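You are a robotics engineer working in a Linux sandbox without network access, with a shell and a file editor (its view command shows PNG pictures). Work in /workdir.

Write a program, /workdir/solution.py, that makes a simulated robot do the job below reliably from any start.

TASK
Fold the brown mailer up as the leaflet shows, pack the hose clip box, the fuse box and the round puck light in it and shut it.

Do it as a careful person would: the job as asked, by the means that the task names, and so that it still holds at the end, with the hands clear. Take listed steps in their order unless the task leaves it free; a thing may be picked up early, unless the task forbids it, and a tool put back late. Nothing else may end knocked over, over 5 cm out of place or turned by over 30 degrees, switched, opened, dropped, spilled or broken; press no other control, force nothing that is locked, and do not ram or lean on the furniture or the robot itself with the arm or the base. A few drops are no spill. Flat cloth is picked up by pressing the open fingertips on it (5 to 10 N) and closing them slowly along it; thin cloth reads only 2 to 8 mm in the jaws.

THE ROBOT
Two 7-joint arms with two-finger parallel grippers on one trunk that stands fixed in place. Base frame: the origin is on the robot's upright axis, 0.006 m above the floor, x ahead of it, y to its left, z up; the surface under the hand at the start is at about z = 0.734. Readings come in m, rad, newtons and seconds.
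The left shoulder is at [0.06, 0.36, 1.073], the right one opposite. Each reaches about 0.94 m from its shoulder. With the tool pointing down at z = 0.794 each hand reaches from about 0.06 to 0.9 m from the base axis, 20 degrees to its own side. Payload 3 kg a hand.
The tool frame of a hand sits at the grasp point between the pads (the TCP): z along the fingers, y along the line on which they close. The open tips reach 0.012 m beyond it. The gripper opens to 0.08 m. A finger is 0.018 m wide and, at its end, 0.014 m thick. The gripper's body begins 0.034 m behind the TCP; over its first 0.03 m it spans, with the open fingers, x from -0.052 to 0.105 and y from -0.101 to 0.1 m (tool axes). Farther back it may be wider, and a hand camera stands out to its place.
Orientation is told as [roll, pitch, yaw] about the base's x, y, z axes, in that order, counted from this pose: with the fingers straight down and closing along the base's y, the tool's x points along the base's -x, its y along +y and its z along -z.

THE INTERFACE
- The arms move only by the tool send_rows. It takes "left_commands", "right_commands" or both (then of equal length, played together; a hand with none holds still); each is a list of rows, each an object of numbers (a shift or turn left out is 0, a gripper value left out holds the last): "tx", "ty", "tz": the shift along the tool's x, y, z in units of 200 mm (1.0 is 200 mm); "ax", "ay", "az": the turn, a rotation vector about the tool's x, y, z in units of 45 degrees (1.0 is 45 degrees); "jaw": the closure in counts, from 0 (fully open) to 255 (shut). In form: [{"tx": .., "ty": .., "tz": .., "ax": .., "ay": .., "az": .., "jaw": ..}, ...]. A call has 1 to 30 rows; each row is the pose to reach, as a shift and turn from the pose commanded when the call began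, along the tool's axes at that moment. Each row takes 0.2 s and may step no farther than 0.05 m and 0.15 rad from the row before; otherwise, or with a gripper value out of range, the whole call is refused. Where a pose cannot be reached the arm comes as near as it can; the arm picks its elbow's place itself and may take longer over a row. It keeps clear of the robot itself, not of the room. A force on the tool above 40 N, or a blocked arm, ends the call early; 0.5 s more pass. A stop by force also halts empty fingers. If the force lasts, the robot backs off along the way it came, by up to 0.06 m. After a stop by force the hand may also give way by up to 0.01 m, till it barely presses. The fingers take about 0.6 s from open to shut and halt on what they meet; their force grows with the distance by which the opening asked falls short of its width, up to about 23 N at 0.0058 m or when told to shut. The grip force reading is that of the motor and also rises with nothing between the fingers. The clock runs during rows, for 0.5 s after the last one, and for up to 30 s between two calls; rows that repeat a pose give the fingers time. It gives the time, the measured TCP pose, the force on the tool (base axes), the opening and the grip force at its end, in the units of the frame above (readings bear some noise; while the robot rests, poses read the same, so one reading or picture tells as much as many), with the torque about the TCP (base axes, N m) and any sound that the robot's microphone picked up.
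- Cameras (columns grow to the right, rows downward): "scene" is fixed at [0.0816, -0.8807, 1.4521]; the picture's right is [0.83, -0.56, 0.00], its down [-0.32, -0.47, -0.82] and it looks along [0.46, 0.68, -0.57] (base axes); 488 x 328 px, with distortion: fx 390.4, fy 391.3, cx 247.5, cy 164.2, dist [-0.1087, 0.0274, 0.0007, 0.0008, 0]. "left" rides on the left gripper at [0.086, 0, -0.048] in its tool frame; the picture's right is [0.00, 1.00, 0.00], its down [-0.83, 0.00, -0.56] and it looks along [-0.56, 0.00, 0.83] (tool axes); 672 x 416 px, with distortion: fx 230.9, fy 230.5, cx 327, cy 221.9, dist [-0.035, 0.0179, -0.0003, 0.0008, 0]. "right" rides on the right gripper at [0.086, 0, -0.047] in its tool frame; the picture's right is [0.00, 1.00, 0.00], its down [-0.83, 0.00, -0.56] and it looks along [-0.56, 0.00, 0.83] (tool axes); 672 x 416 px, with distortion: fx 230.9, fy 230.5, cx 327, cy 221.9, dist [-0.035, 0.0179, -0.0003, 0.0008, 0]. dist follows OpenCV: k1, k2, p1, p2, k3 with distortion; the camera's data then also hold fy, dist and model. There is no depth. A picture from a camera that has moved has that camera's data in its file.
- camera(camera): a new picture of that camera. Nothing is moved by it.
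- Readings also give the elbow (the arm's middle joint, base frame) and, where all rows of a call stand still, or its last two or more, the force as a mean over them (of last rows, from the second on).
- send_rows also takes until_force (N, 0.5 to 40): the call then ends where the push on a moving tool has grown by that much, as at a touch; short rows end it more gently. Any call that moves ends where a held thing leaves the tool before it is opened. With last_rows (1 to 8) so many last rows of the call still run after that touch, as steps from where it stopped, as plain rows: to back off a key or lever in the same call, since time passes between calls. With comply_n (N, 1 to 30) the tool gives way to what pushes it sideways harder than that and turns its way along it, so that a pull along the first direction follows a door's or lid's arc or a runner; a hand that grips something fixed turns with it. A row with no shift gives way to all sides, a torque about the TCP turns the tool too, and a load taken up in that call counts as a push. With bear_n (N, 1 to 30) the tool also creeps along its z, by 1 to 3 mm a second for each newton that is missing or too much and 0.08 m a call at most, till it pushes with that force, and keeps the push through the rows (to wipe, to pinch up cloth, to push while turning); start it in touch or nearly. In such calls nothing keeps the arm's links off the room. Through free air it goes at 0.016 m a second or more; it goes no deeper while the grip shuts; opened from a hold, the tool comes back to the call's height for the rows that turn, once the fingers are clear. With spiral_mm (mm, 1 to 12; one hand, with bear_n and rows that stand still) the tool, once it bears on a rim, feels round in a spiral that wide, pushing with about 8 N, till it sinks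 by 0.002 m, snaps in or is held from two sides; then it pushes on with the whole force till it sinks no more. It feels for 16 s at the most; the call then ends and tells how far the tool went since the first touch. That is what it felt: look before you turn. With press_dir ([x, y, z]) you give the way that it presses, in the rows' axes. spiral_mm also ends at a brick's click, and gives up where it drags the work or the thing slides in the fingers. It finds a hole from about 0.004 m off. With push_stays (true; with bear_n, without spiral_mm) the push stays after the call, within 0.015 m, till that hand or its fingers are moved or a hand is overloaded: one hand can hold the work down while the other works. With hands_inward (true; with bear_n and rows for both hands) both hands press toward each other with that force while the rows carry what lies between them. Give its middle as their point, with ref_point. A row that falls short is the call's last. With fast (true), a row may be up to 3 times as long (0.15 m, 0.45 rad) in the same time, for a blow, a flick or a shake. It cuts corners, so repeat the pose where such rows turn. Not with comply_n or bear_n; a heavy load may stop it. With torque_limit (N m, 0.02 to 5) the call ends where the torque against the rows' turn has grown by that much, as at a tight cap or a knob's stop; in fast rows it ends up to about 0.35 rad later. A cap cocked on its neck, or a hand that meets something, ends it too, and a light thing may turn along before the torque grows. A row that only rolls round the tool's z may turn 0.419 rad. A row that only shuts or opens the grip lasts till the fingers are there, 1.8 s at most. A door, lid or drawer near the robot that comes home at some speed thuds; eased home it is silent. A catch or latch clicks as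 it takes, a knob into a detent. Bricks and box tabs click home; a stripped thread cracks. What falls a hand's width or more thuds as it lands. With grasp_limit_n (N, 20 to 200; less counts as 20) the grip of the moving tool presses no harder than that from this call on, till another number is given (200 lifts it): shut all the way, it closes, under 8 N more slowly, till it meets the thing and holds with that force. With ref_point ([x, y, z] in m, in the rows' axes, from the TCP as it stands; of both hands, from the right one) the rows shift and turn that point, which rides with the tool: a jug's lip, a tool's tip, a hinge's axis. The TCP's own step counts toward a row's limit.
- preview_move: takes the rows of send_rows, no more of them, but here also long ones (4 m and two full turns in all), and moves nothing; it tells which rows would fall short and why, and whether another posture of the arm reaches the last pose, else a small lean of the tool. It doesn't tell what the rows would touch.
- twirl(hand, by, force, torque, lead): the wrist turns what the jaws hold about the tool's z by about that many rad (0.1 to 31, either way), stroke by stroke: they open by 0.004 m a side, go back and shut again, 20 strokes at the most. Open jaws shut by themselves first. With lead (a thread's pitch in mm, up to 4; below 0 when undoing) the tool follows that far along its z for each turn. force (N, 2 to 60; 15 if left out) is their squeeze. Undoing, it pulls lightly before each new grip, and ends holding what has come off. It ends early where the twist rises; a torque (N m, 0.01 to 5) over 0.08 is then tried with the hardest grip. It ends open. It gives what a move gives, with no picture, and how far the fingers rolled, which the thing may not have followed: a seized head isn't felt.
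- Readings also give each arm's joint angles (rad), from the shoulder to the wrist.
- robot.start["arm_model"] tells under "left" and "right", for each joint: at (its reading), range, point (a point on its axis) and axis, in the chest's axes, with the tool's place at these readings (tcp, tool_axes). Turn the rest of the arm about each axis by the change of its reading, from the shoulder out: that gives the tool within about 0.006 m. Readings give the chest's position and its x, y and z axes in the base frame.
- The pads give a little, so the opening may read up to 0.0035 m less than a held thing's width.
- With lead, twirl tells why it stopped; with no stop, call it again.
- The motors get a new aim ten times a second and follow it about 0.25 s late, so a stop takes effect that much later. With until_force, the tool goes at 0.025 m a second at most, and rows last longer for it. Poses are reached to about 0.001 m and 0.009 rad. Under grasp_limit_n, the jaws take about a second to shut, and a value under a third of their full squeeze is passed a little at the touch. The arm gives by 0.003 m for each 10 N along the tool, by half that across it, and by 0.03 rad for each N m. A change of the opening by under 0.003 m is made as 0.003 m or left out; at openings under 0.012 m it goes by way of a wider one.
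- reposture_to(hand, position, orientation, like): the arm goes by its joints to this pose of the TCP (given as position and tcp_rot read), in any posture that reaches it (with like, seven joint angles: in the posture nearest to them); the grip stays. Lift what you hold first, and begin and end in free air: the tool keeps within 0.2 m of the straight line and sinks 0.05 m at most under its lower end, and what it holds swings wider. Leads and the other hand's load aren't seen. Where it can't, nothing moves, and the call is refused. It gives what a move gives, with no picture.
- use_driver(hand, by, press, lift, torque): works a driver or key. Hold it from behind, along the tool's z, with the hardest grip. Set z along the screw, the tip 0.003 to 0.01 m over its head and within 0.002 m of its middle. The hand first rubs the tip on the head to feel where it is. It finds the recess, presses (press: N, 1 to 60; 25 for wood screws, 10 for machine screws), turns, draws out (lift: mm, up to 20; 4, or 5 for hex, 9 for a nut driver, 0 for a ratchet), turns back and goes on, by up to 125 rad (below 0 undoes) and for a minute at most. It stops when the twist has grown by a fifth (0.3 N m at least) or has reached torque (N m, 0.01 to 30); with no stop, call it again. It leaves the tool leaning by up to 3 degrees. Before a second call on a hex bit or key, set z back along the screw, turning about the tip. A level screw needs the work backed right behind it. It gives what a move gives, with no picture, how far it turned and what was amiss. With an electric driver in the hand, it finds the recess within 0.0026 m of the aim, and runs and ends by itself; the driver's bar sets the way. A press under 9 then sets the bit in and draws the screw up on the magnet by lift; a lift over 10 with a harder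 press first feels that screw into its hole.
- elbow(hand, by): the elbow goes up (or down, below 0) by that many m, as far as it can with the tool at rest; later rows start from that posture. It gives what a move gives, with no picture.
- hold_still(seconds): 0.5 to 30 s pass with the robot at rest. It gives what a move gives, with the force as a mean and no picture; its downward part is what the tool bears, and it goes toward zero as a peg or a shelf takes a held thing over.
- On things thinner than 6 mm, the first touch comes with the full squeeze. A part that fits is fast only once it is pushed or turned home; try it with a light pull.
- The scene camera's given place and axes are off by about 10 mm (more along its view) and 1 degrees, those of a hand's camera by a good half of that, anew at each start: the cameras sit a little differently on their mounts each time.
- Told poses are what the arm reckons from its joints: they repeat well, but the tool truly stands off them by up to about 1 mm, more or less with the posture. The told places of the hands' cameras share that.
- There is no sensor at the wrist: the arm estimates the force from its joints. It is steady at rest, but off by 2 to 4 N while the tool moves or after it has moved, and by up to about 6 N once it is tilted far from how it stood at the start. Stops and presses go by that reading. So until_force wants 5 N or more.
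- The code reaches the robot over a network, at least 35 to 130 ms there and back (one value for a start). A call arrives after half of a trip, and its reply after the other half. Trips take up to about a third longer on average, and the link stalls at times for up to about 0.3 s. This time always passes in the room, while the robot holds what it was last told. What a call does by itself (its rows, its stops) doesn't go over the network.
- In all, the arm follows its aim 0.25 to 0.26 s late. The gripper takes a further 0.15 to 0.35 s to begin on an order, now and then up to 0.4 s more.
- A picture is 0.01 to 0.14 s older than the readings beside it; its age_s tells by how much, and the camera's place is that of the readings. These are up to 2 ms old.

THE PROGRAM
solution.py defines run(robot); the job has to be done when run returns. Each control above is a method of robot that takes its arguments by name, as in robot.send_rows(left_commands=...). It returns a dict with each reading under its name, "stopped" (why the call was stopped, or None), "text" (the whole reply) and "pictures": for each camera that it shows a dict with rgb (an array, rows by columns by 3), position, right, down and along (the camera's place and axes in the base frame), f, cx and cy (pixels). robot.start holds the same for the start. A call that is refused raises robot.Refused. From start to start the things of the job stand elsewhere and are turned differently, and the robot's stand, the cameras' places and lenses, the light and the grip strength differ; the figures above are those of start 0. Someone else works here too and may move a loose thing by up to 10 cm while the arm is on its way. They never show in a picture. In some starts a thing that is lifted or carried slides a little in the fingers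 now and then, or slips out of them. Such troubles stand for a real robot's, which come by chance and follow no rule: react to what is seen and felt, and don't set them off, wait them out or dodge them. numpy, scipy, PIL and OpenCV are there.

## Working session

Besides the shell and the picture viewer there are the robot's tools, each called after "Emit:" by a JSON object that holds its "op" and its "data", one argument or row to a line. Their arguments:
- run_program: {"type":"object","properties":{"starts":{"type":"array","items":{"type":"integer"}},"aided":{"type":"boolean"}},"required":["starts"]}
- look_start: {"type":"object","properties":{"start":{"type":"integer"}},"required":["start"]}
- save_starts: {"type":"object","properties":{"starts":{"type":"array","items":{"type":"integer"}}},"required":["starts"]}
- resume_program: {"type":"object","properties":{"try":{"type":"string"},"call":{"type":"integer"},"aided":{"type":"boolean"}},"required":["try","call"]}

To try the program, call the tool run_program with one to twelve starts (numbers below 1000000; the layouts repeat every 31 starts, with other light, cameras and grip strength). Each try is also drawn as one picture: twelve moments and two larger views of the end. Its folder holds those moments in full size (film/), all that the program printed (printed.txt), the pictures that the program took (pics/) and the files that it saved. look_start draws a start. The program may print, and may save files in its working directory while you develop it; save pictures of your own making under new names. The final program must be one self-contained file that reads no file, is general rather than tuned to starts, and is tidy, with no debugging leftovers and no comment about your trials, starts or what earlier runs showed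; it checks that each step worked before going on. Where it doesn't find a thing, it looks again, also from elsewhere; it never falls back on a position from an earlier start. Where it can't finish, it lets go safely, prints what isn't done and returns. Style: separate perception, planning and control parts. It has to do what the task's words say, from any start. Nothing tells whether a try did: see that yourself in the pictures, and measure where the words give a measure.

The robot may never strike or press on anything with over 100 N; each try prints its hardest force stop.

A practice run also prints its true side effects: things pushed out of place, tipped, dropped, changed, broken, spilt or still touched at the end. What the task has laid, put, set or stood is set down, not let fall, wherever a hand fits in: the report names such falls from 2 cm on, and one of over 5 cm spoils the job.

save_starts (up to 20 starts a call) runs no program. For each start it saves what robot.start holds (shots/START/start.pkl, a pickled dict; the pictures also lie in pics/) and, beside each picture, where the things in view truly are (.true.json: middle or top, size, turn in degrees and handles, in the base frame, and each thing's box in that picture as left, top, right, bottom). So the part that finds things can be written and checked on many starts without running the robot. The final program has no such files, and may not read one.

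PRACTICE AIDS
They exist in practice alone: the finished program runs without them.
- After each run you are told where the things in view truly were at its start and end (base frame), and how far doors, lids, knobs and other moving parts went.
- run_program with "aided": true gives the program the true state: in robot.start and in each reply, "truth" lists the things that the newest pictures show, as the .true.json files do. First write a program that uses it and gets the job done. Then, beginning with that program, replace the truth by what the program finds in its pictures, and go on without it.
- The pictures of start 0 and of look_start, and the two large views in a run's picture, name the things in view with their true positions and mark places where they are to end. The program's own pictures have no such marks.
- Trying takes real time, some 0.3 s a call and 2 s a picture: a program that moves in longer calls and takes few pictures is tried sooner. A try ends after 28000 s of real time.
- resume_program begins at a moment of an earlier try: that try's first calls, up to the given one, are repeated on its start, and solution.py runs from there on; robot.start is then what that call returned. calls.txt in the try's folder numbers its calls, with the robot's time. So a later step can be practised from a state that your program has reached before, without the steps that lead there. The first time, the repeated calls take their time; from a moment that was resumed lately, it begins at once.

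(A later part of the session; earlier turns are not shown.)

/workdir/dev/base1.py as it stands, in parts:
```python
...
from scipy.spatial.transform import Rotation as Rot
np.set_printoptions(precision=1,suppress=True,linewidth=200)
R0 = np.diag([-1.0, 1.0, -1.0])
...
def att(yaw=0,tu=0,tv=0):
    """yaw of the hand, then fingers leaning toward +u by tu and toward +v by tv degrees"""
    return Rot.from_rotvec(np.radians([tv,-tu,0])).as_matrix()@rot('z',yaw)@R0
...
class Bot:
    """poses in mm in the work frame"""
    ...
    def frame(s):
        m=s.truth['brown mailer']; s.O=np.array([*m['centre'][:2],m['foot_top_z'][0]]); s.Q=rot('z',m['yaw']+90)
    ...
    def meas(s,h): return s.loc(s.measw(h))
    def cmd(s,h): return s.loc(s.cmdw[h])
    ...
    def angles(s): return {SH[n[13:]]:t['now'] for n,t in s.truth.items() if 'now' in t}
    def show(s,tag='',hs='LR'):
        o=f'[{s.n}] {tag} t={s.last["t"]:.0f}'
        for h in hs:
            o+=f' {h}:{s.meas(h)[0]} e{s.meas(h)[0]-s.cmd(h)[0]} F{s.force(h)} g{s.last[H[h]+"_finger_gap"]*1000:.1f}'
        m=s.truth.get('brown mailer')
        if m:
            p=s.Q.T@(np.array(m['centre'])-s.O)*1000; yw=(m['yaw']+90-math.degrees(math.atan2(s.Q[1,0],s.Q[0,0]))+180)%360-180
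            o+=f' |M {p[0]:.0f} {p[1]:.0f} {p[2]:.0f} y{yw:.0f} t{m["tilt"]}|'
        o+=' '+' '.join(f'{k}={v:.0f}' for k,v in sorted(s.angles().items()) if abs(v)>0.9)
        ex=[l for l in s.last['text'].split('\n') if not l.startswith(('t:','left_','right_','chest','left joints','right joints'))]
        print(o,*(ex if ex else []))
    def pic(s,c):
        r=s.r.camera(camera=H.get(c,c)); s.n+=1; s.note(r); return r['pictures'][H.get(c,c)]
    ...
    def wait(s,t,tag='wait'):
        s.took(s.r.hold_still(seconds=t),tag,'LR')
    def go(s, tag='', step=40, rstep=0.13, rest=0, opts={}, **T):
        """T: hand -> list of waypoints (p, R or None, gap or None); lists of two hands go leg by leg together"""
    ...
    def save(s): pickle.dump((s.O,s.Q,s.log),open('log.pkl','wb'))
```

```bash
cd /workdir; python3 - <<'E'
import pickle
O,Q,L=pickle.load(open('runs/004_start13/log.pkl','rb'))
for i in (0,1,2,5,14,15,16,17,30):
    print(i,[ (t['name'][13:],t.get('now')) for t in L[i]['truth'] if 'now' in t][:12], len(L[i]['truth']))
E
python3 - <<'E'
s=open('/workdir/dev/base1.py').read()
s=s.replace("np.set_printoptions(","""_LOG=open('out.txt','w')
def print(*a):
    _LOG.write(' '.join(map(str,a))+'\\n'); _LOG.flush()
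np.set_printoptions(""")
s=s.replace("print(o,*(ex if ex else []))","print(o,*[e.replace('the force on the tool changed by as much as was asked; the commanded pose now lies on the row\\'s line, as far along as the tool got','TOUCH') for e in ex])")
open('/workdir/dev/base1.py','w').write(s)
E
cat dev/base1.py > solution.py; cat >> solution.py <<'E'
def run(robot):
    b=Bot(robot); b.frame()
    b.go('pre',L=([-150,70,150],att(0),0),R=([45,-80,150],att(90),0))
    b.go('pre',L=([-150,70,22],att(0)),R=([45,-80,25],att(90)))
    b.pic('scene')
    b.go('touchR',R=([45,-80,5],),step=2,opts=dict(until_force=6))
    b.go('bear',R=(None,),rest=8,opts=dict(bear_n=20,push_stays=True))
    b.go('touchL',L=([-150,70,2],),step=2,opts=dict(until_force=5))
    z=b.meas('L')[0][2]+0.3
    for u in (-142,-140,-138,-137,-136): b.go('in',L=([u,70,z],),step=2)
    for a in (1,2,4,8,12,16,20,25,30,40,50,60):
        r=63
        b.go('arc%d'%a,L=([-64-9-r*math.cos(math.radians(a)),70,z+67*math.sin(math.radians(a))],),step=2)
    b.pic('scene')
    for u in (-90,-75): b.go('push',L=([u,70,65],),step=4)
    b.go('back',L=([-140,70,60],),step=10)
    for i in range(3): b.wait(10)
    b.pic('scene'); b.pic('L'); b.show()
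    b.save()
E
```

```text
0 [('right inner wall', 0.0), ('right wall top', 0.0), ('right outer wall', 0.0), ('right front ear', -0.0), ('right back ear', 0.0), ('back wall', -0.0), ('left back ear', 0.0), ('left outer wall', 0.0), ('left wall top', 0.0), ('left lid wing', 0.0), ('lid', -0.0)] 16
1 [('right back ear', 0.0), ('right outer wall', 0.0), ('front wall', 0.0), ('back wall', -0.0), ('left front ear', -0.0), ('right wall top', 0.0), ('right inner wall', 0.0), ('right front ear', -0.0), ('right lid wing', 0.0), ('lid', -0.0), ('left outer wall', 0.0)] 16
2 [('right back ear', 0.0), ('right outer wall', 0.0), ('front wall', 0.0), ('back wall', -0.0), ('left front ear', -0.0), ('right wall top', 0.0), ('right inner wall', 0.0), ('right front ear', -0.0), ('right lid wing', 0.0), ('lid', -0.0), ('left outer wall', 0.0)] 16
5 [('right back ear', 0.0), ('right outer wall', 0.0), ('front wall', 0.0), ('back wall', 0.0), ('left front ear', 0.0), ('right wall top', -0.0), ('right inner wall', -0.0), ('right front ear', 0.0), ('right lid wing', 0.0), ('lid', -0.0), ('left outer wall', 0.0)] 16
14 [('front wall', -0.0), ('right back ear', 0.0), ('left front ear', 0.0), ('right outer wall', 0.0), ('back wall', 0.0), ('right wall top', -0.0), ('right inner wall', -0.0), ('right front ear', 0.0), ('right lid wing', 0.0), ('left outer wall', 0.0), ('lid', 0.0)] 16
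15 [('front wall', 0.2), ('right back ear', 0.0), ('right outer wall', 0.0), ('left front ear', 0.0), ('back wall', 0.0), ('right wall top', -0.0), ('right inner wall', -0.0), ('right front ear', 0.0), ('right lid wing', 0.0), ('left outer wall', 0.0), ('lid', -0.0)] 16
16 [('front wall', 0.2), ('right back ear', 0.0), ('right outer wall', 0.0), ('left front ear', 0.0), ('back wall', 0.0), ('right wall top', -0.0), ('right inner wall', -0.0), ('right front ear', 0.0), ('right lid wing', 0.0), ('left outer wall', 0.0), ('lid', -0.0)] 16
17 [('front wall', 0.2), ('right back ear', 0.0), ('right outer wall', 0.0), ('left front ear', 0.0), ('back wall', 0.0), ('right wall top', -0.0), ('right inner wall', -0.0), ('right front ear', 0.0), ('right lid wing', 0.0), ('left outer wall', 0.0), ('lid', -0.0)] 16
30 [('right back ear', 0.0), ('right outer wall', 0.0), ('back wall', 0.0), ('front wall', 0.2), ('left front ear', 0.0), ('right wall top', -0.0), ('right inner wall', -0.0), ('right front ear', 0.0), ('right lid wing', 0.0), ('lid', -0.0), ('left outer wall', -0.0)] 16
```

Emit:
{"op": "run_program", "data": {
  "starts": [13],
  "aided": true
}}

```text
start 13: the program ran to its end; ended at 67 s after 32 calls; force stops 0; side effects: parcel is still touched; picture: runs/005_start13/film.png
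truly, at the start (base frame, m): brown mailer middle [0.492, -0.014, 0.737], turned -86.0 degrees; hose clip box middle [0.46, -0.398, 0.745], turned -21.0 degrees; brown mailer inside top [0.496, -0.014, 0.738], turned -86.0 degrees; fuse box middle [0.667, 0.331, 0.744], turned 136.0 degrees; round puck light middle [0.771, 0.165, 0.744], turned 132.0 degrees; brown mailer left inner wall middle [0.475, 0.197, 0.737], turned to 0.0 degrees (shut 90.0, open 0.0); brown mailer left back ear middle [0.578, 0.122, 0.737], turned to 0.0 degrees (shut 90.0, open 0.0); brown mailer left wall top middle [0.478, 0.16, 0.737], turned to 0.0 degrees (shut 90.0, open 0.0); brown mailer left lid wing middle [0.677, 0.118, 0.737], turned to 0.0 degrees (shut 90.0, open 0.0); brown mailer left outer wall middle [0.481, 0.123, 0.737], turned to 0.0 degrees (shut 90.0, open 0.0); brown mailer right inner wall middle [0.508, -0.225, 0.737], turned to 0.0 degrees (shut 90.0, open 0.0); brown mailer right wall top middle [0.505, -0.188, 0.737], turned to 0.0 degrees (shut 90.0, open 0.0); brown mailer right outer wall middle [0.502, -0.151, 0.737], turned to 0.0 degrees (shut 90.0, open 0.0); brown mailer right front ear middle [0.405, -0.15, 0.737], turned to -0.0 degrees (shut 90.0, open 0.0); brown mailer right back ear middle [0.598, -0.135, 0.737], turned to 0.0 degrees (shut 90.0, open 0.0); brown mailer left front ear middle [0.385, 0.107, 0.737], turned to -0.0 degrees (shut 90.0, open 0.0)
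truly, at the end (base frame, m): brown mailer middle [0.496, -0.012, 0.737], turned -87.0 degrees; hose clip box middle [0.46, -0.398, 0.745], turned -21.0 degrees; brown mailer inside top [0.5, -0.011, 0.738], turned -87.0 degrees; round puck light middle [0.771, 0.165, 0.744], turned 132.0 degrees; brown mailer right back ear middle [0.599, -0.135, 0.737], turned to 0.0 degrees (shut 90.0, open 0.0); brown mailer right outer wall middle [0.503, -0.149, 0.737], turned to 0.0 degrees (shut 90.0, open 0.0); brown mailer back wall middle [0.594, -0.007, 0.737], turned to 0.0 degrees (shut 90.0, open 0.0); brown mailer left front ear middle [0.393, 0.112, 0.738], turned to 0.0 degrees (shut 90.0, open 0.0); brown mailer front wall middle [0.399, -0.017, 0.738], turned to 1.1 degrees (shut 90.0, open 0.0); brown mailer right wall top middle [0.505, -0.186, 0.737], turned to -0.0 degrees (shut 90.0, open 0.0); brown mailer right inner wall middle [0.507, -0.223, 0.737], turned to -0.0 degrees (shut 90.0, open 0.0); brown mailer right front ear middle [0.406, -0.145, 0.738], turned to -0.0 degrees (shut 90.0, open 0.0); brown mailer right lid wing middle [0.697, -0.119, 0.737], turned to 0.0 degrees (shut 90.0, open 0.0); brown mailer lid middle [0.69, -0.002, 0.737], turned to -0.0 degrees (shut 90.0, open 0.0); brown mailer left outer wall middle [0.489, 0.126, 0.737], turned to -0.0 degrees (shut 90.0, open 0.0); brown mailer left wall top middle [0.487, 0.163, 0.737], turned to 0.0 degrees (shut 90.0, open 0.0)
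truly, parts that move: brown mailer left inner wall turns from 90 (shut) to 0 (open) degrees: 0 at the start, 0 to 0 on the way, 0 at the end; brown mailer left back ear turns from 90 (shut) to 0 (open) degrees: 0 at the start, 0 to 0 on the way, 0 at the end; brown mailer left wall top turns from 90 (shut) to 0 (open) degrees: 0 at the start, 0 to 0 on the way, 0 at the end; brown mailer left lid wing turns from 90 (shut) to 0 (open) degrees: 0 at the start, 0 to 0 on the way, 0 at the end; brown mailer left outer wall turns from 90 (shut) to 0 (open) degrees: 0 at the start, 0 to 0 on the way, -0 at the end; brown mailer right inner wall turns from 90 (shut) to 0 (open) degrees: 0 at the start, 0 to 0 on the way, -0 at the end; brown mailer right wall top turns from 90 (shut) to 0 (open) degrees: 0 at the start, 0 to 0 on the way, -0 at the end; brown mailer right outer wall turns from 90 (shut) to 0 (open) degrees: 0 at the start, 0 to 0 on the way, 0 at the end
```

```bash
cd /workdir; cat > last.sh <<'E'
#!/bin/bash
# print out.txt of the newest run
d=$(ls -d /workdir/runs/* | sort -V | tail -1); echo $d; tail -n ${1:-100} $d/out.txt | cut -c1-${2:-260}; tail -n 8 $d/printed.txt
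E
chmod +x last.sh; ./last.sh
```

```text
/workdir/runs/005_start13
[1] pre t=3 L:[-150.3   69.9  149.9] e[-0.3 -0.1 -0.1] F[-1.   1.   0.1] g0.0 R:[ 44.7 -80.  150.1] e[-0.3 -0.   0.1] F[ 0.7  0.1 -0.2] g0.0 |M 0 0 2 y0 t0| 
[2] pre t=5 L:[-149.6   70.6   22.1] e[0.4 0.6 0.1] F[-0.7  2.2  0.8] g0.0 R:[ 45.  -79.5  25.4] e[-0.   0.5  0.4] F[ 0.1 -0.3 -1.9] g0.0 |M 0 0 2 y0 t0| 
[4] touchR t=7 R:[ 45.  -80.   15.2] e[ 0.  -0.  10.2] F[ 0.9 -0.6  0.5] g0.0 |M 0 0 2 y0 t0|  stopped in row 7 (right hand): TOUCH
[5] bear t=9 R:[ 45.3 -79.9  15. ] e[ 0.3  0.2 -0.2] F[-6.  -4.1 18.7] g0.0 |M 0 0 2 y1 t0| 
[6] touchL t=11 L:[-150.2   70.9   12.7] e[-0.2  0.9 10.7] F[-1.7  1.1  0.9] g0.0 |M 0 0 2 y1 t0|  stopped in row 8 (left hand): TOUCH
[7] in t=13 L:[-141.9   69.9   12.6] e[ 0.1 -0.1 -0.4] F[-3.4  1.4  2.1] g0.0 |M 0 0 2 y0 t0| 
[8] in t=14 L:[-140.3   70.    12.8] e[-0.3 -0.  -0.2] F[-5.  2.  1.] g0.0 |M 1 1 2 y0 t0| 
[9] in t=15 L:[-138.6   70.2   12.9] e[-0.6  0.2 -0.1] F[-5.8  2.1  1.6] g0.0 |M 2 1 2 y0 t0| 
[10] in t=16 L:[-138.2   69.9   13. ] e[-1.2 -0.1  0. ] F[-5.9  2.   1.4] g0.0 |M 2 1 2 y-1 t0| 
[11] in t=16 L:[-137.    69.9   12.7] e[-1.  -0.1 -0.3] F[-6.5  2.9  1.8] g0.0 |M 3 2 2 y-1 t0| 
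[12] arc1 t=17 L:[-136.6   69.8   13.6] e[-0.6 -0.2 -0.6] F[-4.9  2.5 -0.4] g0.0 |M 3 2 2 y-1 t0| 
[13] arc2 t=18 L:[-136.2   69.5   14.6] e[-0.2 -0.5 -0.7] F[-4.9  3.1 -0.9] g0.0 |M 4 2 2 y-1 t0| 
[14] arc4 t=19 L:[-134.6   69.3   17.2] e[ 1.2 -0.7 -0.5] F[-1.8  1.4 -1.5] g0.0 |M 4 2 2 y-1 t0| F=1
[15] arc8 t=20 L:[-135.7   69.9   21.6] e[-0.3 -0.1 -0.7] F[-1.4  1.7 -2.4] g0.0 |M 4 2 2 y-1 t0| F=1
[16] arc12 t=22 L:[-134.3   69.9   26.5] e[ 0.3 -0.1 -0.4] F[-0.9  2.3 -1.8] g0.0 |M 4 2 2 y-1 t0| F=1
[17] arc16 t=23 L:[-133.5   69.8   31.1] e[ 0.1 -0.2 -0.4] F[-2.1  1.6 -2. ] g0.0 |M 4 2 2 y-1 t0| F=1
[18] arc20 t=24 L:[-131.8   69.9   35.6] e[ 0.4 -0.1 -0.3] F[-3.7  0.9 -1.7] g0.0 |M 4 2 2 y-1 t0| F=1
[19] arc25 t=25 L:[-130.3   69.8   40.7] e[-0.2 -0.2 -0.6] F[-2.2  1.1 -1.1] g0.0 |M 4 2 2 y-1 t0| F=1
[20] arc30 t=26 L:[-127.4   69.4   45.9] e[ 0.2 -0.6 -0.6] F[-2.2  1.8 -1.4] g0.0 |M 4 2 2 y-1 t0| F=1
[21] arc40 t=28 L:[-120.6   69.7   55.9] e[ 0.6 -0.3 -0.2] F[-2.9 -0.2 -0.9] g0.0 |M 4 2 2 y-1 t0| F=1
[22] arc50 t=30 L:[-113.1   70.    64.5] e[ 0.4 -0.   0.2] F[-1.9  0.3 -1.6] g0.0 |M 4 2 2 y-1 t0| F=1
[23] arc60 t=32 L:[-108.2   69.5   67.6] e[-3.7 -0.5 -3.4] F[-3.1  0.6 -0.4] g0.0 |M 4 2 2 y-1 t0| F=1 left hand out of reach, approached as far as the arm can: row 5 (row 5: the arm would meet the other arm; short by 0.003 m and 0.0 rad)
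[25] push t=33 L:[-108.2   69.5   67.5] e[-18.2  -0.5   2.5] F[-3.2  0.6 -0.4] g0.0 |M 4 2 2 y-1 t0| F=1 left hand out of reach, approached as far as the arm can: row 1 (row 1: the arm would meet the other arm; short by 0.004 m and 0.0 rad)
  !! SHORT ['L']
[26] push t=34 L:[-108.3   69.5   67.5] e[-33.3  -0.5   2.5] F[-3.   0.6 -0.4] g0.0 |M 4 2 2 y-1 t0| F=1 left hand out of reach, approached as far as the arm can: row 1 (row 1: the arm would meet the other arm; short by 0.004 m and 0.0 rad)
  !! SHORT ['L']
[27] back t=35 L:[-139.9   70.4   60.2] e[0.1 0.4 0.2] F[0.8 0.7 0.4] g0.0 |M 4 2 2 y-1 t0| F=1
[28] wait t=46 L:[-139.9   70.3   60.1] e[0.1 0.3 0.1] F[0.7 0.6 0.4] g0.0 R:[ 47.3 -79.   15. ] e[ 2.3  1.  -0.2] F[-1.4 -2.3 19.3] g0.0 |M 4 2 2 y-1 t0| F=1
[29] wait t=56 L:[-139.9   70.3   60.1] e[0.1 0.3 0.1] F[0.7 0.4 0.4] g0.0 R:[ 47.4 -79.1  15. ] e[ 2.4  0.9 -0.2] F[-1.2 -2.2 19.2] g0.0 |M 4 2 2 y-1 t0| F=1
[30] wait t=67 L:[-139.9   70.3   60.1] e[0.1 0.3 0.1] F[0.6 0.4 0.4] g0.0 R:[ 47.4 -79.   15. ] e[ 2.4  1.  -0.2] F[-1.  -2.  19.2] g0.0 |M 4 2 2 y-1 t0| F=1
[32]  t=67 L:[-139.9   70.3   60.1] e[0.1 0.3 0.1] F[0.6 0.4 0.4] g0.0 R:[ 47.4 -79.   15. ] e[ 2.4  1.  -0.2] F[-1.  -2.  19.2] g0.0 |M 4 2 2 y-1 t0| F=1
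```

```bash
cd /workdir; cat dev/base1.py > solution.py; cat >> solution.py <<'E'
def run(robot):
    b=Bot(robot); b.frame()
    b.go('pre',L=([-100,70,150],att(-90),80),R=([0,-60,150],att(90,0,18),80))
    b.go('pre',L=([-100,70,28],att(-90,4)),R=([0,-60,28],))
    b.pic('scene')
    b.go('touchR',R=([0,-60,5],),step=2,opts=dict(until_force=6))
    b.go('press',R=(b.cmd('R')[0]+[0,0,-6],),step=2)
    def trial(name,yaw,tilt,gap,off,pre):
        print('---',name)
        b.frame()
        b.quiet=True
        u0=-131.5+off
        b.go(L=([u0-8,70,40],att(yaw,tilt),gap),rest=3)
        b.go(L=([u0-8,70,24],))
        b.go('touchL',L=([u0-8,70,2],),step=2,opts=dict(until_force=5))
        z=b.meas('L')[0][2]+0.3
        b.quiet=False
        for d in (0,pre): b.go('in',L=([u0+d,70,z],),step=2)
        for a in (1,2,4,8,16,25):
            r=67.5-pre
            b.go('arc%d'%a,L=([-64+off-r*math.cos(math.radians(a)),70,z+67*math.sin(math.radians(a))],),step=2)
        b.pic('scene'); b.pic('R')
        b.go('back',L=(b.cmd('L')[0]+[-20,0,0],),step=4)
        b.wait(5)
        return b.angles().get('F',0)>8
    for a in [('xface',0,0,0,-9,4),('xface tilt4',0,4,0,-9,4),('outer y',-90,0,0,-14,4),('pad',-90,4,80,40,4)]:
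        if trial(*a): break
    b.save()
E
```

```text
(no output)
```

Emit:
{"op": "run_program", "data": {
  "starts": [13],
  "aided": true
}}

```text
start 13: the program ran to its end; ended at 100 s after 65 calls; force stops 2, the hardest at 40 N; side effects: parcel is still touched; picture: runs/006_start13/film.png
truly, at the start (base frame, m): brown mailer middle [0.492, -0.014, 0.737], turned -86.0 degrees; hose clip box middle [0.46, -0.398, 0.745], turned -21.0 degrees; brown mailer inside top [0.496, -0.014, 0.738], turned -86.0 degrees; fuse box middle [0.667, 0.331, 0.744], turned 136.0 degrees; round puck light middle [0.771, 0.165, 0.744], turned 132.0 degrees; brown mailer left inner wall middle [0.475, 0.197, 0.737], turned to 0.0 degrees (shut 90.0, open 0.0); brown mailer left back ear middle [0.578, 0.122, 0.737], turned to 0.0 degrees (shut 90.0, open 0.0); brown mailer left wall top middle [0.478, 0.16, 0.737], turned to 0.0 degrees (shut 90.0, open 0.0); brown mailer left lid wing middle [0.677, 0.118, 0.737], turned to 0.0 degrees (shut 90.0, open 0.0); brown mailer left outer wall middle [0.481, 0.123, 0.737], turned to 0.0 degrees (shut 90.0, open 0.0); brown mailer right inner wall middle [0.508, -0.225, 0.737], turned to 0.0 degrees (shut 90.0, open 0.0); brown mailer right wall top middle [0.505, -0.188, 0.737], turned to 0.0 degrees (shut 90.0, open 0.0); brown mailer right outer wall middle [0.502, -0.151, 0.737], turned to 0.0 degrees (shut 90.0, open 0.0); brown mailer right front ear middle [0.405, -0.15, 0.737], turned to -0.0 degrees (shut 90.0, open 0.0); brown mailer right back ear middle [0.598, -0.135, 0.737], turned to 0.0 degrees (shut 90.0, open 0.0); brown mailer left front ear middle [0.385, 0.107, 0.737],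 turned to -0.0 degrees (shut 90.0, open 0.0)
truly, at the end (base frame, m): brown mailer middle [0.512, -0.013, 0.737], turned -89.0 degrees; hose clip box middle [0.46, -0.398, 0.745], turned -21.0 degrees; brown mailer inside top [0.516, -0.013, 0.738], turned -89.0 degrees; fuse box middle [0.667, 0.331, 0.744], turned 136.0 degrees; round puck light middle [0.771, 0.165, 0.744], turned 132.0 degrees; brown mailer left front ear middle [0.412, 0.113, 0.737], turned to 0.0 degrees (shut 90.0, open 0.0); brown mailer right outer wall middle [0.515, -0.151, 0.737], turned to 0.0 degrees (shut 90.0, open 0.0); brown mailer front wall middle [0.414, -0.016, 0.737], turned to -0.0 degrees (shut 90.0, open 0.0); brown mailer right front ear middle [0.418, -0.144, 0.737], turned to 0.0 degrees (shut 90.0, open 0.0); brown mailer right wall top middle [0.516, -0.188, 0.737], turned to -0.0 degrees (shut 90.0, open 0.0); brown mailer back wall middle [0.61, -0.011, 0.737], turned to -0.0 degrees (shut 90.0, open 0.0); brown mailer right back ear middle [0.612, -0.14, 0.737], turned to 0.0 degrees (shut 90.0, open 0.0); brown mailer left outer wall middle [0.509, 0.124, 0.737], turned to 0.0 degrees (shut 90.0, open 0.0); brown mailer right inner wall middle [0.517, -0.225, 0.737], turned to -0.0 degrees (shut 90.0, open 0.0); brown mailer left wall top middle [0.508, 0.162, 0.737], turned to -0.0 degrees (shut 90.0, open 0.0); brown mailer left inner wall middle [0.507, 0.198, 0.737], turned to -0.0 degrees (shut 90.0, open 0.0)
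truly, parts that move: brown mailer left inner wall turns from 90 (shut) to 0 (open) degrees: 0 at the start, 0 to 0 on the way, -0 at the end; brown mailer left back ear turns from 90 (shut) to 0 (open) degrees: 0 at the start, 0 to 0 on the way, 0 at the end; brown mailer left wall top turns from 90 (shut) to 0 (open) degrees: 0 at the start, 0 to 0 on the way, -0 at the end; brown mailer left lid wing turns from 90 (shut) to 0 (open) degrees: 0 at the start, 0 to 0 on the way, 0 at the end; brown mailer left outer wall turns from 90 (shut) to 0 (open) degrees: 0 at the start, 0 to 0 on the way, 0 at the end; brown mailer right inner wall turns from 90 (shut) to 0 (open) degrees: 0 at the start, 0 to 0 on the way, -0 at the end; brown mailer right wall top turns from 90 (shut) to 0 (open) degrees: 0 at the start, 0 to 0 on the way, -0 at the end; brown mailer right outer wall turns from 90 (shut) to 0 (open) degrees: 0 at the start, 0 to 0 on the way, 0 at the end
```

```bash
cd /workdir; ./last.sh
```

```text
/workdir/runs/006_start13
[1] pre t=3 L:[-100.2   69.9  150.2] e[-0.2 -0.1  0.2] F[-0.8  0.7  0.3] g80.0 R:[  0.  -59.8 149.7] e[ 0.   0.2 -0.3] F[ 1.7 -0.1 -0.3] g80.0 |M 0 0 2 y0 t0| 
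[2] pre t=5 L:[-100.7   70.1   27.7] e[-0.7  0.1 -0.3] F[-0.1  2.1  1.2] g80.0 R:[ -0.4 -60.2  28.6] e[-0.4 -0.2  0.6] F[ 0.7 -0.3 -1.5] g80.0 |M 0 0 2 y0 t0| 
[4] touchR t=7 R:[  0.4 -59.9  17.5] e[ 0.4  0.1 12.5] F[ 1.2 -0.5  0.6] g80.0 |M 0 0 2 y0 t0|  stopped in row 8 (right hand): TOUCH
[5] press t=8 R:[  0.5 -59.9  17.2] e[ 0.1 -0.   5.7] F[-3.4 -1.7 15. ] g80.0 |M 0 0 2 y0 t0| 
--- xface
[8] touchL t=15 L:[-149.8   70.3   12.5] e[-1.3  0.3 10.5] F[0.9 1.2 2. ] g0.0 |M 0 0 2 y0 t0|  stopped in row 8 (left hand): TOUCH
[9] in t=17 L:[-139.5   70.3   12.8] e[1.  0.3 0. ] F[-3.4  0.5  0.6] g0.0 |M 2 -0 2 y0 t0| 
[10] in t=18 L:[-136.2   69.7   12.6] e[ 0.3 -0.3 -0.2] F[-4.   1.   0.8] g0.0 |M 4 -0 2 y-1 t0| 
[11] arc1 t=19 L:[-134.9   70.    13.6] e[ 1.5 -0.  -0.4] F[-2.5  0.9 -0.1] g0.0 |M 5 1 2 y-1 t0| 
[12] arc2 t=20 L:[-135.9   70.1   15.5] e[0.5 0.1 0.4] F[-1.4  1.2 -1. ] g0.0 |M 5 1 2 y-1 t0| 
[13] arc4 t=21 L:[-135.8   69.8   17.3] e[ 0.6 -0.2 -0.2] F[-1.8  1.7 -1.8] g0.0 |M 5 1 2 y-1 t0| 
[14] arc8 t=22 L:[-134.8   70.4   22.2] e[1.1 0.4 0.1] F[-1.9  1.7 -1.8] g0.0 |M 5 1 2 y-1 t0| 
[15] arc16 t=23 L:[-133.1   70.1   30.9] e[ 0.9  0.1 -0.4] F[-1.9  0.8 -1.6] g0.0 |M 5 1 2 y-1 t0| 
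[16] arc25 t=25 L:[-129.7   69.5   41. ] e[ 0.9 -0.5 -0.1] F[-1.1  1.6 -1. ] g0.0 |M 5 1 2 y-1 t0| 
[19] back t=27 L:[-149.3   69.4   41.5] e[ 1.2 -0.6  0.4] F[ 1.2  2.1 -0.8] g0.0 |M 5 1 2 y-1 t0| 
[20] wait t=33 L:[-149.5   69.5   41.5] e[ 1.  -0.5  0.4] F[ 1.2  2.2 -0.8] g0.0 R:[  0.6 -59.9  17.4] e[ 0.2 -0.   5.9] F[ 1.4 -0.1  0.3] g80.0 |M 5 1 2 y-1 t0| 
--- xface tilt4
[23] touchL t=37 L:[-147.9   69.9   12.9] e[ 0.6 -0.1 10.9] F[-2.2  0.5  0.4] g10.1 |M 0 0 2 y0 t0|  stops so far: 1, the hardest at 40 N stopped in row 8 (left hand): the force on the tool passed its limit at 40 N (the readings are from after the stop); the c
[24] in t=38 L:[-141.    70.4   13.3] e[-0.5  0.4  0.1] F[-2.8  1.2 -0.1] g0.0 |M 1 -0 2 y0 t0|  stops so far: 1, the hardest at 40 N
[25] in t=40 L:[-136.4   69.8   13.2] e[ 0.1 -0.2  0. ] F[-3.2  1.2 -0.9] g0.0 |M 5 -0 2 y-1 t0|  stops so far: 1, the hardest at 40 N
[26] arc1 t=40 L:[-136.6   69.9   14.3] e[-0.1 -0.1 -0.1] F[-3.3  0.8 -1.5] g0.0 |M 5 -0 2 y-1 t0|  stops so far: 1, the hardest at 40 N
[27] arc2 t=41 L:[-136.1   69.8   15.3] e[ 0.3 -0.2 -0.2] F[-2.8  1.3 -1.8] g0.0 |M 5 -0 2 y-1 t0|  stops so far: 1, the hardest at 40 N
[28] arc4 t=42 L:[-136.6   69.8   17.8] e[-0.3 -0.2 -0.1] F[-1.3  1.9 -2.1] g0.0 |M 5 -0 2 y-1 t0|  stops so far: 1, the hardest at 40 N
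[29] arc8 t=43 L:[-135.7   70.4   22.5] e[ 0.2  0.4 -0. ] F[-1.8  0.8 -2.7] g0.0 |M 5 -0 2 y-1 t0|  stops so far: 1, the hardest at 40 N
[30] arc16 t=45 L:[-133.9   70.1   31.8] e[0.1 0.1 0.1] F[-1.8  1.5 -1.3] g0.0 |M 5 -0 2 y-1 t0|  stops so far: 1, the hardest at 40 N
[31] arc25 t=47 L:[-131.2   70.7   41.2] e[-0.6  0.7 -0.3] F[-2.  -0.3 -1.1] g0.0 |M 5 -0 2 y-1 t0|  stops so far: 1, the hardest at 40 N
[34] back t=49 L:[-151.1   70.    41.5] e[-0.6  0.  -0. ] F[-0.9  1.2 -0.3] g0.0 |M 5 -0 2 y-1 t0|  stops so far: 1, the hardest at 40 N
[35] wait t=54 L:[-151.    70.    41.4] e[-0.5  0.  -0.1] F[-0.9  1.1 -0.3] g0.0 R:[ -3.4 -60.6  17.5] e[ 0.2 -0.   6. ] F[ 2.1 -0.3 -0.6] g80.0 |M 5 -0 2 y-1 t0|  stops so far: 1, the hardest at 40 N
--- outer y
[38] touchL t=61 L:[-154.    70.4   12.5] e[-0.5  0.4 10.5] F[-2.6  0.7  0.4] g0.0 |M 0 0 2 y0 t0|  stops so far: 2, the hardest at 40 N stopped in row 8 (left hand): the force on the tool passed its limit at 40 N (the readings are from after the stop); the co
[39] in t=63 L:[-145.5   69.7   12.9] e[ 0.  -0.3  0.1] F[-2.8  1.6 -1.1] g0.0 |M 2 -0 2 y0 t0|  stops so far: 2, the hardest at 40 N
[40] in t=64 L:[-141.2   70.    12.9] e[ 0.3 -0.   0.1] F[-3.4  0.6 -0.7] g0.0 |M 5 -0 2 y0 t0|  stops so far: 2, the hardest at 40 N
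[41] arc1 t=64 L:[-141.5   70.2   13.9] e[-0.   0.2 -0.1] F[-2.8  0.3 -1.6] g0.0 |M 5 -0 2 y0 t0|  stops so far: 2, the hardest at 40 N
[42] arc2 t=65 L:[-141.3   70.2   14.9] e[ 0.1  0.2 -0.2] F[-2.   0.1 -1.6] g0.0 |M 5 -0 2 y0 t0|  stops so far: 2, the hardest at 40 N
[43] arc4 t=66 L:[-141.4   70.3   17.7] e[-0.1  0.3  0.2] F[-1.4  0.7 -1.9] g0.0 |M 5 -0 2 y0 t0|  stops so far: 2, the hardest at 40 N
[44] arc8 t=68 L:[-140.6   69.9   22.1] e[ 0.2 -0.1 -0. ] F[-1.8  0.6 -1.7] g0.0 |M 5 -0 2 y0 t0|  stops so far: 2, the hardest at 40 N
[45] arc16 t=69 L:[-139.    70.2   31.2] e[ 0.   0.2 -0.1] F[-1.9 -0.  -1.5] g0.0 |M 5 -0 2 y0 t0|  stops so far: 2, the hardest at 40 N
[46] arc25 t=71 L:[-135.7   69.8   41.6] e[-0.2 -0.2  0.5] F[-1.8  0.4 -1.5] g0.0 |M 5 -0 2 y0 t0|  stops so far: 2, the hardest at 40 N
[49] back t=73 L:[-155.6   69.9   41.3] e[-0.  -0.1  0.2] F[ 1.4  1.3 -0.5] g0.0 |M 5 -0 2 y0 t0|  stops so far: 2, the hardest at 40 N
[50] wait t=78 L:[-155.6   69.9   41.2] e[-0.  -0.1  0.1] F[ 1.4  1.2 -0.4] g0.0 R:[ -7.3 -60.5  17.5] e[ 0.2 -0.   6. ] F[ 2.1  0.1 -0.1] g80.0 |M 5 -0 2 y0 t0|  stops so far: 2, the hardest at 40 N
--- pad
[53] touchL t=83 L:[-99.   69.6  16.1] e[ 0.5 -0.4 14.1] F[-1.8  0.3  1.1] g80.0 |M 0 0 2 y0 t0|  stops so far: 2, the hardest at 40 N stopped in row 6 (left hand): TOUCH
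[54] in t=84 L:[-91.8  70.4  16.1] e[-0.3  0.4 -0.3] F[-3.5  0.8  0.1] g80.0 |M 1 -0 2 y0 t0|  stops so far: 2, the hardest at 40 N
[55] in t=85 L:[-88.   70.3  16.8] e[-0.5  0.3  0.4] F[-3.5  0.9 -0.2] g80.0 |M 5 -0 2 y-1 t0|  stops so far: 2, the hardest at 40 N
[56] arc1 t=86 L:[-87.9  70.4  17.8] e[-0.4  0.4  0.2] F[-2.6  0.9 -0.4] g80.0 |M 5 -0 2 y-1 t0|  stops so far: 2, the hardest at 40 N
[57] arc2 t=87 L:[-87.8  70.4  18.6] e[-0.3  0.4 -0.1] F[-2.1  1.  -0.5] g80.0 |M 5 -0 2 y-1 t0|  stops so far: 2, the hardest at 40 N
[58] arc4 t=88 L:[-87.7  70.6  21.2] e[-0.3  0.6  0.1] F[-2.7  0.4 -1.6] g80.0 |M 5 -0 2 y-1 t0|  stops so far: 2, the hardest at 40 N
[59] arc8 t=89 L:[-87.   70.3  26.2] e[-0.1  0.3  0.5] F[-1.6  0.9 -1.8] g80.0 |M 5 -0 2 y-1 t0|  stops so far: 2, the hardest at 40 N
[60] arc16 t=91 L:[-85.3  70.4  35.2] e[-0.3  0.4  0.3] F[-0.9  0.5 -1. ] g80.0 |M 5 -0 2 y-1 t0|  stops so far: 2, the hardest at 40 N
[61] arc25 t=92 L:[-82.   70.6  45.1] e[-0.4  0.6  0.4] F[-1.3  0.4 -2.4] g80.0 |M 5 -0 2 y-1 t0|  stops so far: 2, the hardest at 40 N
[64] back t=94 L:[-102.3   70.2   45. ] e[-0.8  0.2  0.3] F[ 1.4  1.6 -0.7] g80.0 |M 5 -0 2 y-1 t0|  stops so far: 2, the hardest at 40 N
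[65] wait t=100 L:[-102.1   70.2   45. ] e[-0.6  0.2  0.3] F[ 1.4  1.5 -0.7] g80.0 R:[-12.3 -60.3  17.5] e[ 0.2 -0.   6. ] F[ 2.1  0.1 -0.2] g80.0 |M 5 -0 2 y-1 t0|  stops so far: 2, the hardest at 40 N
```

```bash
cd /workdir; python3 - <<'E'
s=open('/workdir/dev/base1.py').read()
s=s.replace("'right joints'))]","'right joints','stops so far'))]")
open('/workdir/dev/base1.py','w').write(s)
E
cat dev/base1.py > solution.py; cat >> solution.py <<'E'
def run(robot):
    b=Bot(robot); b.frame()
    b.go('pre',L=([-100,70,150],att(-90),80),R=([0,-60,150],att(90,0,18),80))
    b.go('pre',L=([-100,70,28],att(-90,4)),R=([0,-60,22],))
    b.pic('scene')
    b.go('bear',R=(None,),rest=12,opts=dict(bear_n=25,push_stays=True))
    def trial(name,yaw,tilt,gap,off,pre):
        print('---',name)
        b.frame()
        b.quiet=True
        u0=-131.5+off
        b.go(L=([u0-8,70,40],att(yaw,tilt),gap),rest=5)
        b.go(L=([u0-8,70,19],))
        b.go('touchL',L=([u0-8,70,8],),step=0.7,opts=dict(until_force=5))
        z=b.meas('L')[0][2]+0.3
        b.quiet=False
        for d in (0,pre): b.go('in',L=([u0+d,70,z],),step=2)
        for a in (1,2,4,8,16,25):
            r=67.5-pre
            b.go('arc%d'%a,L=([-64+off-r*math.cos(math.radians(a)),70,z+67*math.sin(math.radians(a))],),step=2)
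        b.pic('scene'); b.pic('R')
        b.go('back',L=(b.cmd('L')[0]+[-20,0,0],),step=4)
        b.wait(5)
        return b.angles().get('F',0)>2
    for a in [('pad',-90,4,80,40,4),('xface tilt4',0,4,0,-9,4),('xface',0,0,0,-9,4),('outer y',-90,0,0,-14,4)]:
        if trial(*a): break
    b.save()
E
```

```text
(no output)
```

Emit:
{"op": "run_program", "data": {
  "starts": [13],
  "aided": true
}}

```text
start 13: the program ran to its end; ended at 105 s after 64 calls; force stops 0; side effects: parcel is still touched; picture: runs/007_start13/film.png
truly, at the start (base frame, m): brown mailer middle [0.492, -0.014, 0.737], turned -86.0 degrees; hose clip box middle [0.46, -0.398, 0.745], turned -21.0 degrees; brown mailer inside top [0.496, -0.014, 0.738], turned -86.0 degrees; fuse box middle [0.667, 0.331, 0.744], turned 136.0 degrees; round puck light middle [0.771, 0.165, 0.744], turned 132.0 degrees; brown mailer left inner wall middle [0.475, 0.197, 0.737], turned to 0.0 degrees (shut 90.0, open 0.0); brown mailer left back ear middle [0.578, 0.122, 0.737], turned to 0.0 degrees (shut 90.0, open 0.0); brown mailer left wall top middle [0.478, 0.16, 0.737], turned to 0.0 degrees (shut 90.0, open 0.0); brown mailer left lid wing middle [0.677, 0.118, 0.737], turned to 0.0 degrees (shut 90.0, open 0.0); brown mailer left outer wall middle [0.481, 0.123, 0.737], turned to 0.0 degrees (shut 90.0, open 0.0); brown mailer right inner wall middle [0.508, -0.225, 0.737], turned to 0.0 degrees (shut 90.0, open 0.0); brown mailer right wall top middle [0.505, -0.188, 0.737], turned to 0.0 degrees (shut 90.0, open 0.0); brown mailer right outer wall middle [0.502, -0.151, 0.737], turned to 0.0 degrees (shut 90.0, open 0.0); brown mailer right front ear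 middle [0.405, -0.15, 0.737], turned to -0.0 degrees (shut 90.0, open 0.0); brown mailer right back ear middle [0.598, -0.135, 0.737], turned to 0.0 degrees (shut 90.0, open 0.0); brown mailer left front ear middle [0.385, 0.107, 0.737], turned to -0.0 degrees (shut 90.0, open 0.0)
truly, at the end (base frame, m): brown mailer middle [0.5, -0.013, 0.737], turned -89.0 degrees; hose clip box middle [0.46, -0.398, 0.745], turned -21.0 degrees; brown mailer inside top [0.504, -0.013, 0.738], turned -89.0 degrees; fuse box middle [0.667, 0.331, 0.744], turned 136.0 degrees; round puck light middle [0.771, 0.165, 0.744], turned 132.0 degrees; brown mailer right outer wall middle [0.503, -0.15, 0.737], turned to 0.0 degrees (shut 90.0, open 0.0); brown mailer left front ear middle [0.402, 0.114, 0.74], turned to 0.0 degrees (shut 90.0, open 0.0); brown mailer front wall middle [0.403, -0.014, 0.74], turned to 5.9 degrees (shut 90.0, open 0.0); brown mailer back wall middle [0.599, -0.011, 0.737], turned to -0.0 degrees (shut 90.0, open 0.0); brown mailer right wall top middle [0.503, -0.187, 0.737], turned to -0.0 degrees (shut 90.0, open 0.0); brown mailer right front ear middle [0.406, -0.143, 0.74], turned to 0.0 degrees (shut 90.0, open 0.0); brown mailer right back ear middle [0.599, -0.14, 0.737], turned to 0.0 degrees (shut 90.0, open 0.0); brown mailer right inner wall middle [0.504, -0.224, 0.737], turned to -0.0 degrees (shut 90.0, open 0.0); brown mailer left outer wall middle [0.498, 0.125, 0.737], turned to 0.0 degrees (shut 90.0, open 0.0); brown mailer left wall top middle [0.497, 0.162, 0.737], turned to 0.0 degrees (shut 90.0, open 0.0); brown mailer lid middle [0.695, -0.009, 0.737], turned to -0.0 degrees (shut 90.0, open 0.0)
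truly, parts that move: brown mailer left inner wall turns from 90 (shut) to 0 (open) degrees: 0 at the start, 0 to 0 on the way, -0 at the end; brown mailer left back ear turns from 90 (shut) to 0 (open) degrees: 0 at the start, 0 to 0 on the way, 0 at the end; brown mailer left wall top turns from 90 (shut) to 0 (open) degrees: 0 at the start, 0 to 0 on the way, 0 at the end; brown mailer left lid wing turns from 90 (shut) to 0 (open) degrees: 0 at the start, 0 to 0 on the way, 0 at the end; brown mailer left outer wall turns from 90 (shut) to 0 (open) degrees: 0 at the start, 0 to 0 on the way, 0 at the end; brown mailer right inner wall turns from 90 (shut) to 0 (open) degrees: 0 at the start, 0 to 0 on the way, -0 at the end; brown mailer right wall top turns from 90 (shut) to 0 (open) degrees: 0 at the start, 0 to 0 on the way, -0 at the end; brown mailer right outer wall turns from 90 (shut) to 0 (open) degrees: 0 at the start, 0 to 0 on the way, 0 at the end
```

```bash
cd /workdir; ./last.sh
```

```text
/workdir/runs/007_start13
[1] pre t=3 L:[-100.5   69.7  150.1] e[-0.5 -0.3  0.1] F[-1.3  1.1  0.7] g80.0 R:[  0.4 -60.2 149.8] e[ 0.4 -0.2 -0.2] F[ 1.   0.  -0.3] g80.0 |M 0 0 2 y0 t0| 
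[2] pre t=5 L:[-99.5  69.8  28. ] e[ 0.5 -0.2  0. ] F[-0.5  2.2  0.5] g80.0 R:[ -0.2 -60.8  22.2] e[-0.2 -0.8  0.2] F[ 0.5 -0.6 -1.7] g80.0 |M 0 0 2 y0 t0| 
[4] bear t=8 R:[  1.3 -57.9  16.9] e[ 1.3  2.1 -5.1] F[-3.9 -7.1 20.4] g80.0 |M 0 1 2 y0 t0| 
--- pad
[7] touchL t=13 L:[-100.    70.4   16.4] e[-0.5  0.4  8.4] F[-0.8  1.7  0.8] g80.0 |M 0 0 2 y0 t0|  stopped in row 7 (left hand): TOUCH
[8] in t=14 L:[-92.9  69.7  16.6] e[-1.4 -0.3 -0.1] F[-5.9  2.3  0.9] g80.0 |M 1 -0 2 y0 t0| 
[9] in t=16 L:[-90.1  70.5  15.9] e[-2.6  0.5 -0.8] F[-8.3  2.3  2.4] g80.0 |M 2 -0 2 y0 t0| 
[10] arc1 t=16 L:[-89.9  70.5  16.1] e[-2.4  0.5 -1.8] F[-7.3  2.6  0.4] g80.0 |M 3 -0 2 y0 t0| 
[11] arc2 t=17 L:[-89.6  70.7  17.8] e[-2.1  0.7 -1.2] F[-7.3  3.1 -0.8] g80.0 |M 3 -0 2 y0 t0| F=2
[12] arc4 t=18 L:[-89.3  70.7  20. ] e[-1.9  0.7 -1.4] F[-7.6  4.5 -1.8] g80.0 |M 3 -0 2 y-1 t0| F=3
[13] arc8 t=20 L:[-86.7  69.4  25.7] e[ 0.2 -0.6 -0.3] F[-1.2  0.6 -2.6] g80.0 |M 3 -0 2 y-1 t0| 
[14] arc16 t=21 L:[-84.8  69.8  34.5] e[ 0.2 -0.2 -0.7] F[-1.6  1.9 -1.6] g80.0 |M 3 -0 2 y-1 t0| 
[15] arc25 t=23 L:[-81.2  69.5  44.9] e[ 0.3 -0.5 -0.1] F[-3.2  1.1 -1.1] g80.0 |M 3 -0 2 y-1 t0| 
[18] back t=25 L:[-101.    69.7   45.4] e[ 0.6 -0.3  0.4] F[0.7 1.  0.7] g80.0 |M 3 -0 2 y-1 t0| 
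[19] wait t=30 L:[-101.1   69.7   45. ] e[ 0.5 -0.3 -0. ] F[0.7 1.  1. ] g80.0 R:[  2.8 -58.3  16.8] e[ 2.9  2.7 -5.2] F[-1.5 -5.1 24.6] g80.0 |M 3 1 2 y-1 t0| 
--- xface tilt4
[22] touchL t=39 L:[-148.4   69.5   13. ] e[ 0.1 -0.5  5. ] F[-2.1  1.2  0.2] g0.0 |M 0 0 2 y0 t0|  stopped in row 14 (left hand): TOUCH
[23] in t=40 L:[-142.5   70.8   13.1] e[-2.   0.8 -0.2] F[-9.5  0.9  0.4] g0.0 |M 0 0 2 y0 t0| 
[24] in t=41 L:[-138.7   70.1   13.1] e[-2.2  0.1 -0.2] F[-9.6  2.3  1.4] g0.0 |M 3 -0 2 y-1 t0| 
[25] arc1 t=42 L:[-138.4   70.6   13.5] e[-1.9  0.6 -1. ] F[-7.   1.7 -1. ] g0.0 |M 3 -0 2 y-1 t0| 
[26] arc2 t=43 L:[-138.4   69.8   15.5] e[-2.  -0.2 -0.1] F[-8.   0.9 -0.9] g0.0 |M 3 -0 2 y-1 t0| F=1
[27] arc4 t=44 L:[-135.5   70.3   18.3] e[0.8 0.3 0.3] F[-2.6  1.4 -0.5] g0.0 |M 3 -0 2 y-1 t0| F=1
[28] arc8 t=45 L:[-135.2   70.3   22.3] e[ 0.7  0.3 -0.3] F[-2.4  0.7 -1.5] g0.0 |M 3 -0 2 y-1 t0| F=1
[29] arc16 t=47 L:[-134.    70.7   31.8] e[0.1 0.7 0. ] F[-1.7  0.3 -0.7] g0.0 |M 3 -0 2 y-1 t0| F=1
[30] arc25 t=48 L:[-129.7   70.4   41.6] e[ 0.9  0.4 -0. ] F[-2.5  1.9 -1.7] g0.0 |M 3 -0 2 y-1 t0| F=1
[33] back t=50 L:[-150.4   70.4   42. ] e[0.1 0.4 0.4] F[ 0.4  1.3 -0.5] g0.0 |M 3 -0 2 y-1 t0| F=1
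[34] wait t=56 L:[-150.1   70.4   42. ] e[0.4 0.4 0.4] F[ 0.3  1.4 -0.5] g0.0 R:[  1.8 -58.3  16.9] e[ 3.8  3.6 -5.1] F[ 1.6 -3.1 23.8] g80.0 |M 3 -0 2 y-1 t0| F=1
--- xface
[37] touchL t=62 L:[-148.4   69.9   12.7] e[ 0.1 -0.1  4.7] F[-2.4  1.4  0.5] g0.0 |M 0 0 2 y0 t0| F=1 stopped in row 13 (left hand): TOUCH
[38] in t=63 L:[-142.1   70.6   12.5] e[-1.6  0.6 -0.5] F[-7.6 -0.8  0.6] g0.0 |M 0 0 2 y0 t0| 
[39] in t=64 L:[-139.8   71.3   12.7] e[-3.3  1.3 -0.3] F[-12.8   2.1   2.7] g0.0 |M 1 -1 2 y0 t0| 
[40] arc1 t=65 L:[-139.5   71.5   12.7] e[-3.   1.5 -1.5] F[-11.9   2.4   0.1] g0.0 |M 1 -1 2 y0 t0| 
[41] arc2 t=66 L:[-138.9   71.4   13.2] e[-2.4  1.4 -2.1] F[-11.4   2.5  -0.9] g0.0 |M 1 -1 2 y-1 t0| F=1
[42] arc4 t=67 L:[-139.    71.4   16.5] e[-2.6  1.4 -1.2] F[-8.3  2.2 -2.1] g0.0 |M 2 -1 2 y-1 t0| F=4
[43] arc8 t=68 L:[-134.9   70.4   21.9] e[ 1.   0.4 -0.4] F[-1.  -0.1 -2.1] g0.0 |M 2 -1 2 y-1 t0| F=1
[44] arc16 t=70 L:[-133.9   70.7   31.6] e[0.1 0.7 0.1] F[-1.7 -0.  -2.1] g0.0 |M 2 -1 2 y-1 t0| F=1
[45] arc25 t=72 L:[-130.2   70.3   40.8] e[ 0.3  0.3 -0.5] F[-2.1  2.3 -1.7] g0.0 |M 2 -1 2 y-1 t0| F=1
[48] back t=73 L:[-150.2   70.4   41.5] e[0.3 0.4 0.2] F[ 1.3  0.6 -0.8] g0.0 |M 2 -1 2 y-1 t0| F=1
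[49] wait t=79 L:[-150.1   70.3   41.4] e[0.4 0.3 0.1] F[ 1.2  0.6 -0.7] g0.0 R:[  0.5 -58.   17. ] e[ 4.4  3.8 -5. ] F[ 2.8 -4.2 25.2] g80.0 |M 1 -0 2 y-1 t0| F=1
--- outer y
[52] touchL t=87 L:[-154.    70.5   12.8] e[-0.5  0.5  4.8] F[-0.9 -0.4  1. ] g0.0 |M 0 0 2 y0 t0| F=1 stopped in row 13 (left hand): TOUCH
[53] in t=89 L:[-145.8   70.3   12.6] e[-0.3  0.3 -0.5] F[-5.8  0.7 -1.2] g0.0 |M 0 0 2 y0 t0| 
[54] in t=90 L:[-145.3   70.3   12.5] e[-3.8  0.3 -0.6] F[-14.4   3.1   2. ] g0.0 |M 0 0 2 y0 t0| 
[55] arc1 t=91 L:[-144.4   71.1   12.5] e[-2.9  1.1 -1.8] F[-11.7   2.6  -0.4] g0.0 |M 1 -1 2 y0 t0| 
[56] arc2 t=92 L:[-144.5   70.8   13.5] e[-3.   0.8 -1.9] F[-11.    2.2  -1.7] g0.0 |M 1 -1 2 y0 t0| F=1
[57] arc4 t=93 L:[-144.    71.    15.5] e[-2.6  1.  -2.3] F[-10.9   1.9  -3.2] g0.0 |M 1 -1 2 y0 t0| F=3
[58] arc8 t=94 L:[-142.4   71.2   20.6] e[-1.5  1.2 -1.8] F[-7.2  4.1 -3.7] g0.0 |M 1 -1 2 y0 t0| F=8
[59] arc16 t=96 L:[-141.    71.2   29.5] e[-1.9  1.2 -2.1] F[-7.5  3.5 -4.1] g0.0 |M 1 -1 2 y0 t0| F=15
[60] arc25 t=98 L:[-137.6   71.2   39.3] e[-2.   1.2 -2.1] F[-7.7  3.5 -3.1] g0.0 |M 1 -1 2 y0 t0| F=24
[63] back t=99 L:[-154.6   69.6   41.2] e[ 0.9 -0.4 -0.2] F[-0.6  2.1  0.4] g0.0 |M 1 -1 2 y0 t0| F=6
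[64] wait t=105 L:[-154.6   69.6   41.1] e[ 0.9 -0.4 -0.3] F[-0.6  2.2  0.3] g0.0 R:[  0.8 -57.8  17.1] e[ 4.7  4.  -4.9] F[ 3.9 -3.6 25. ] g79.6 |M 1 -1 2 y0 t0| F=6
```

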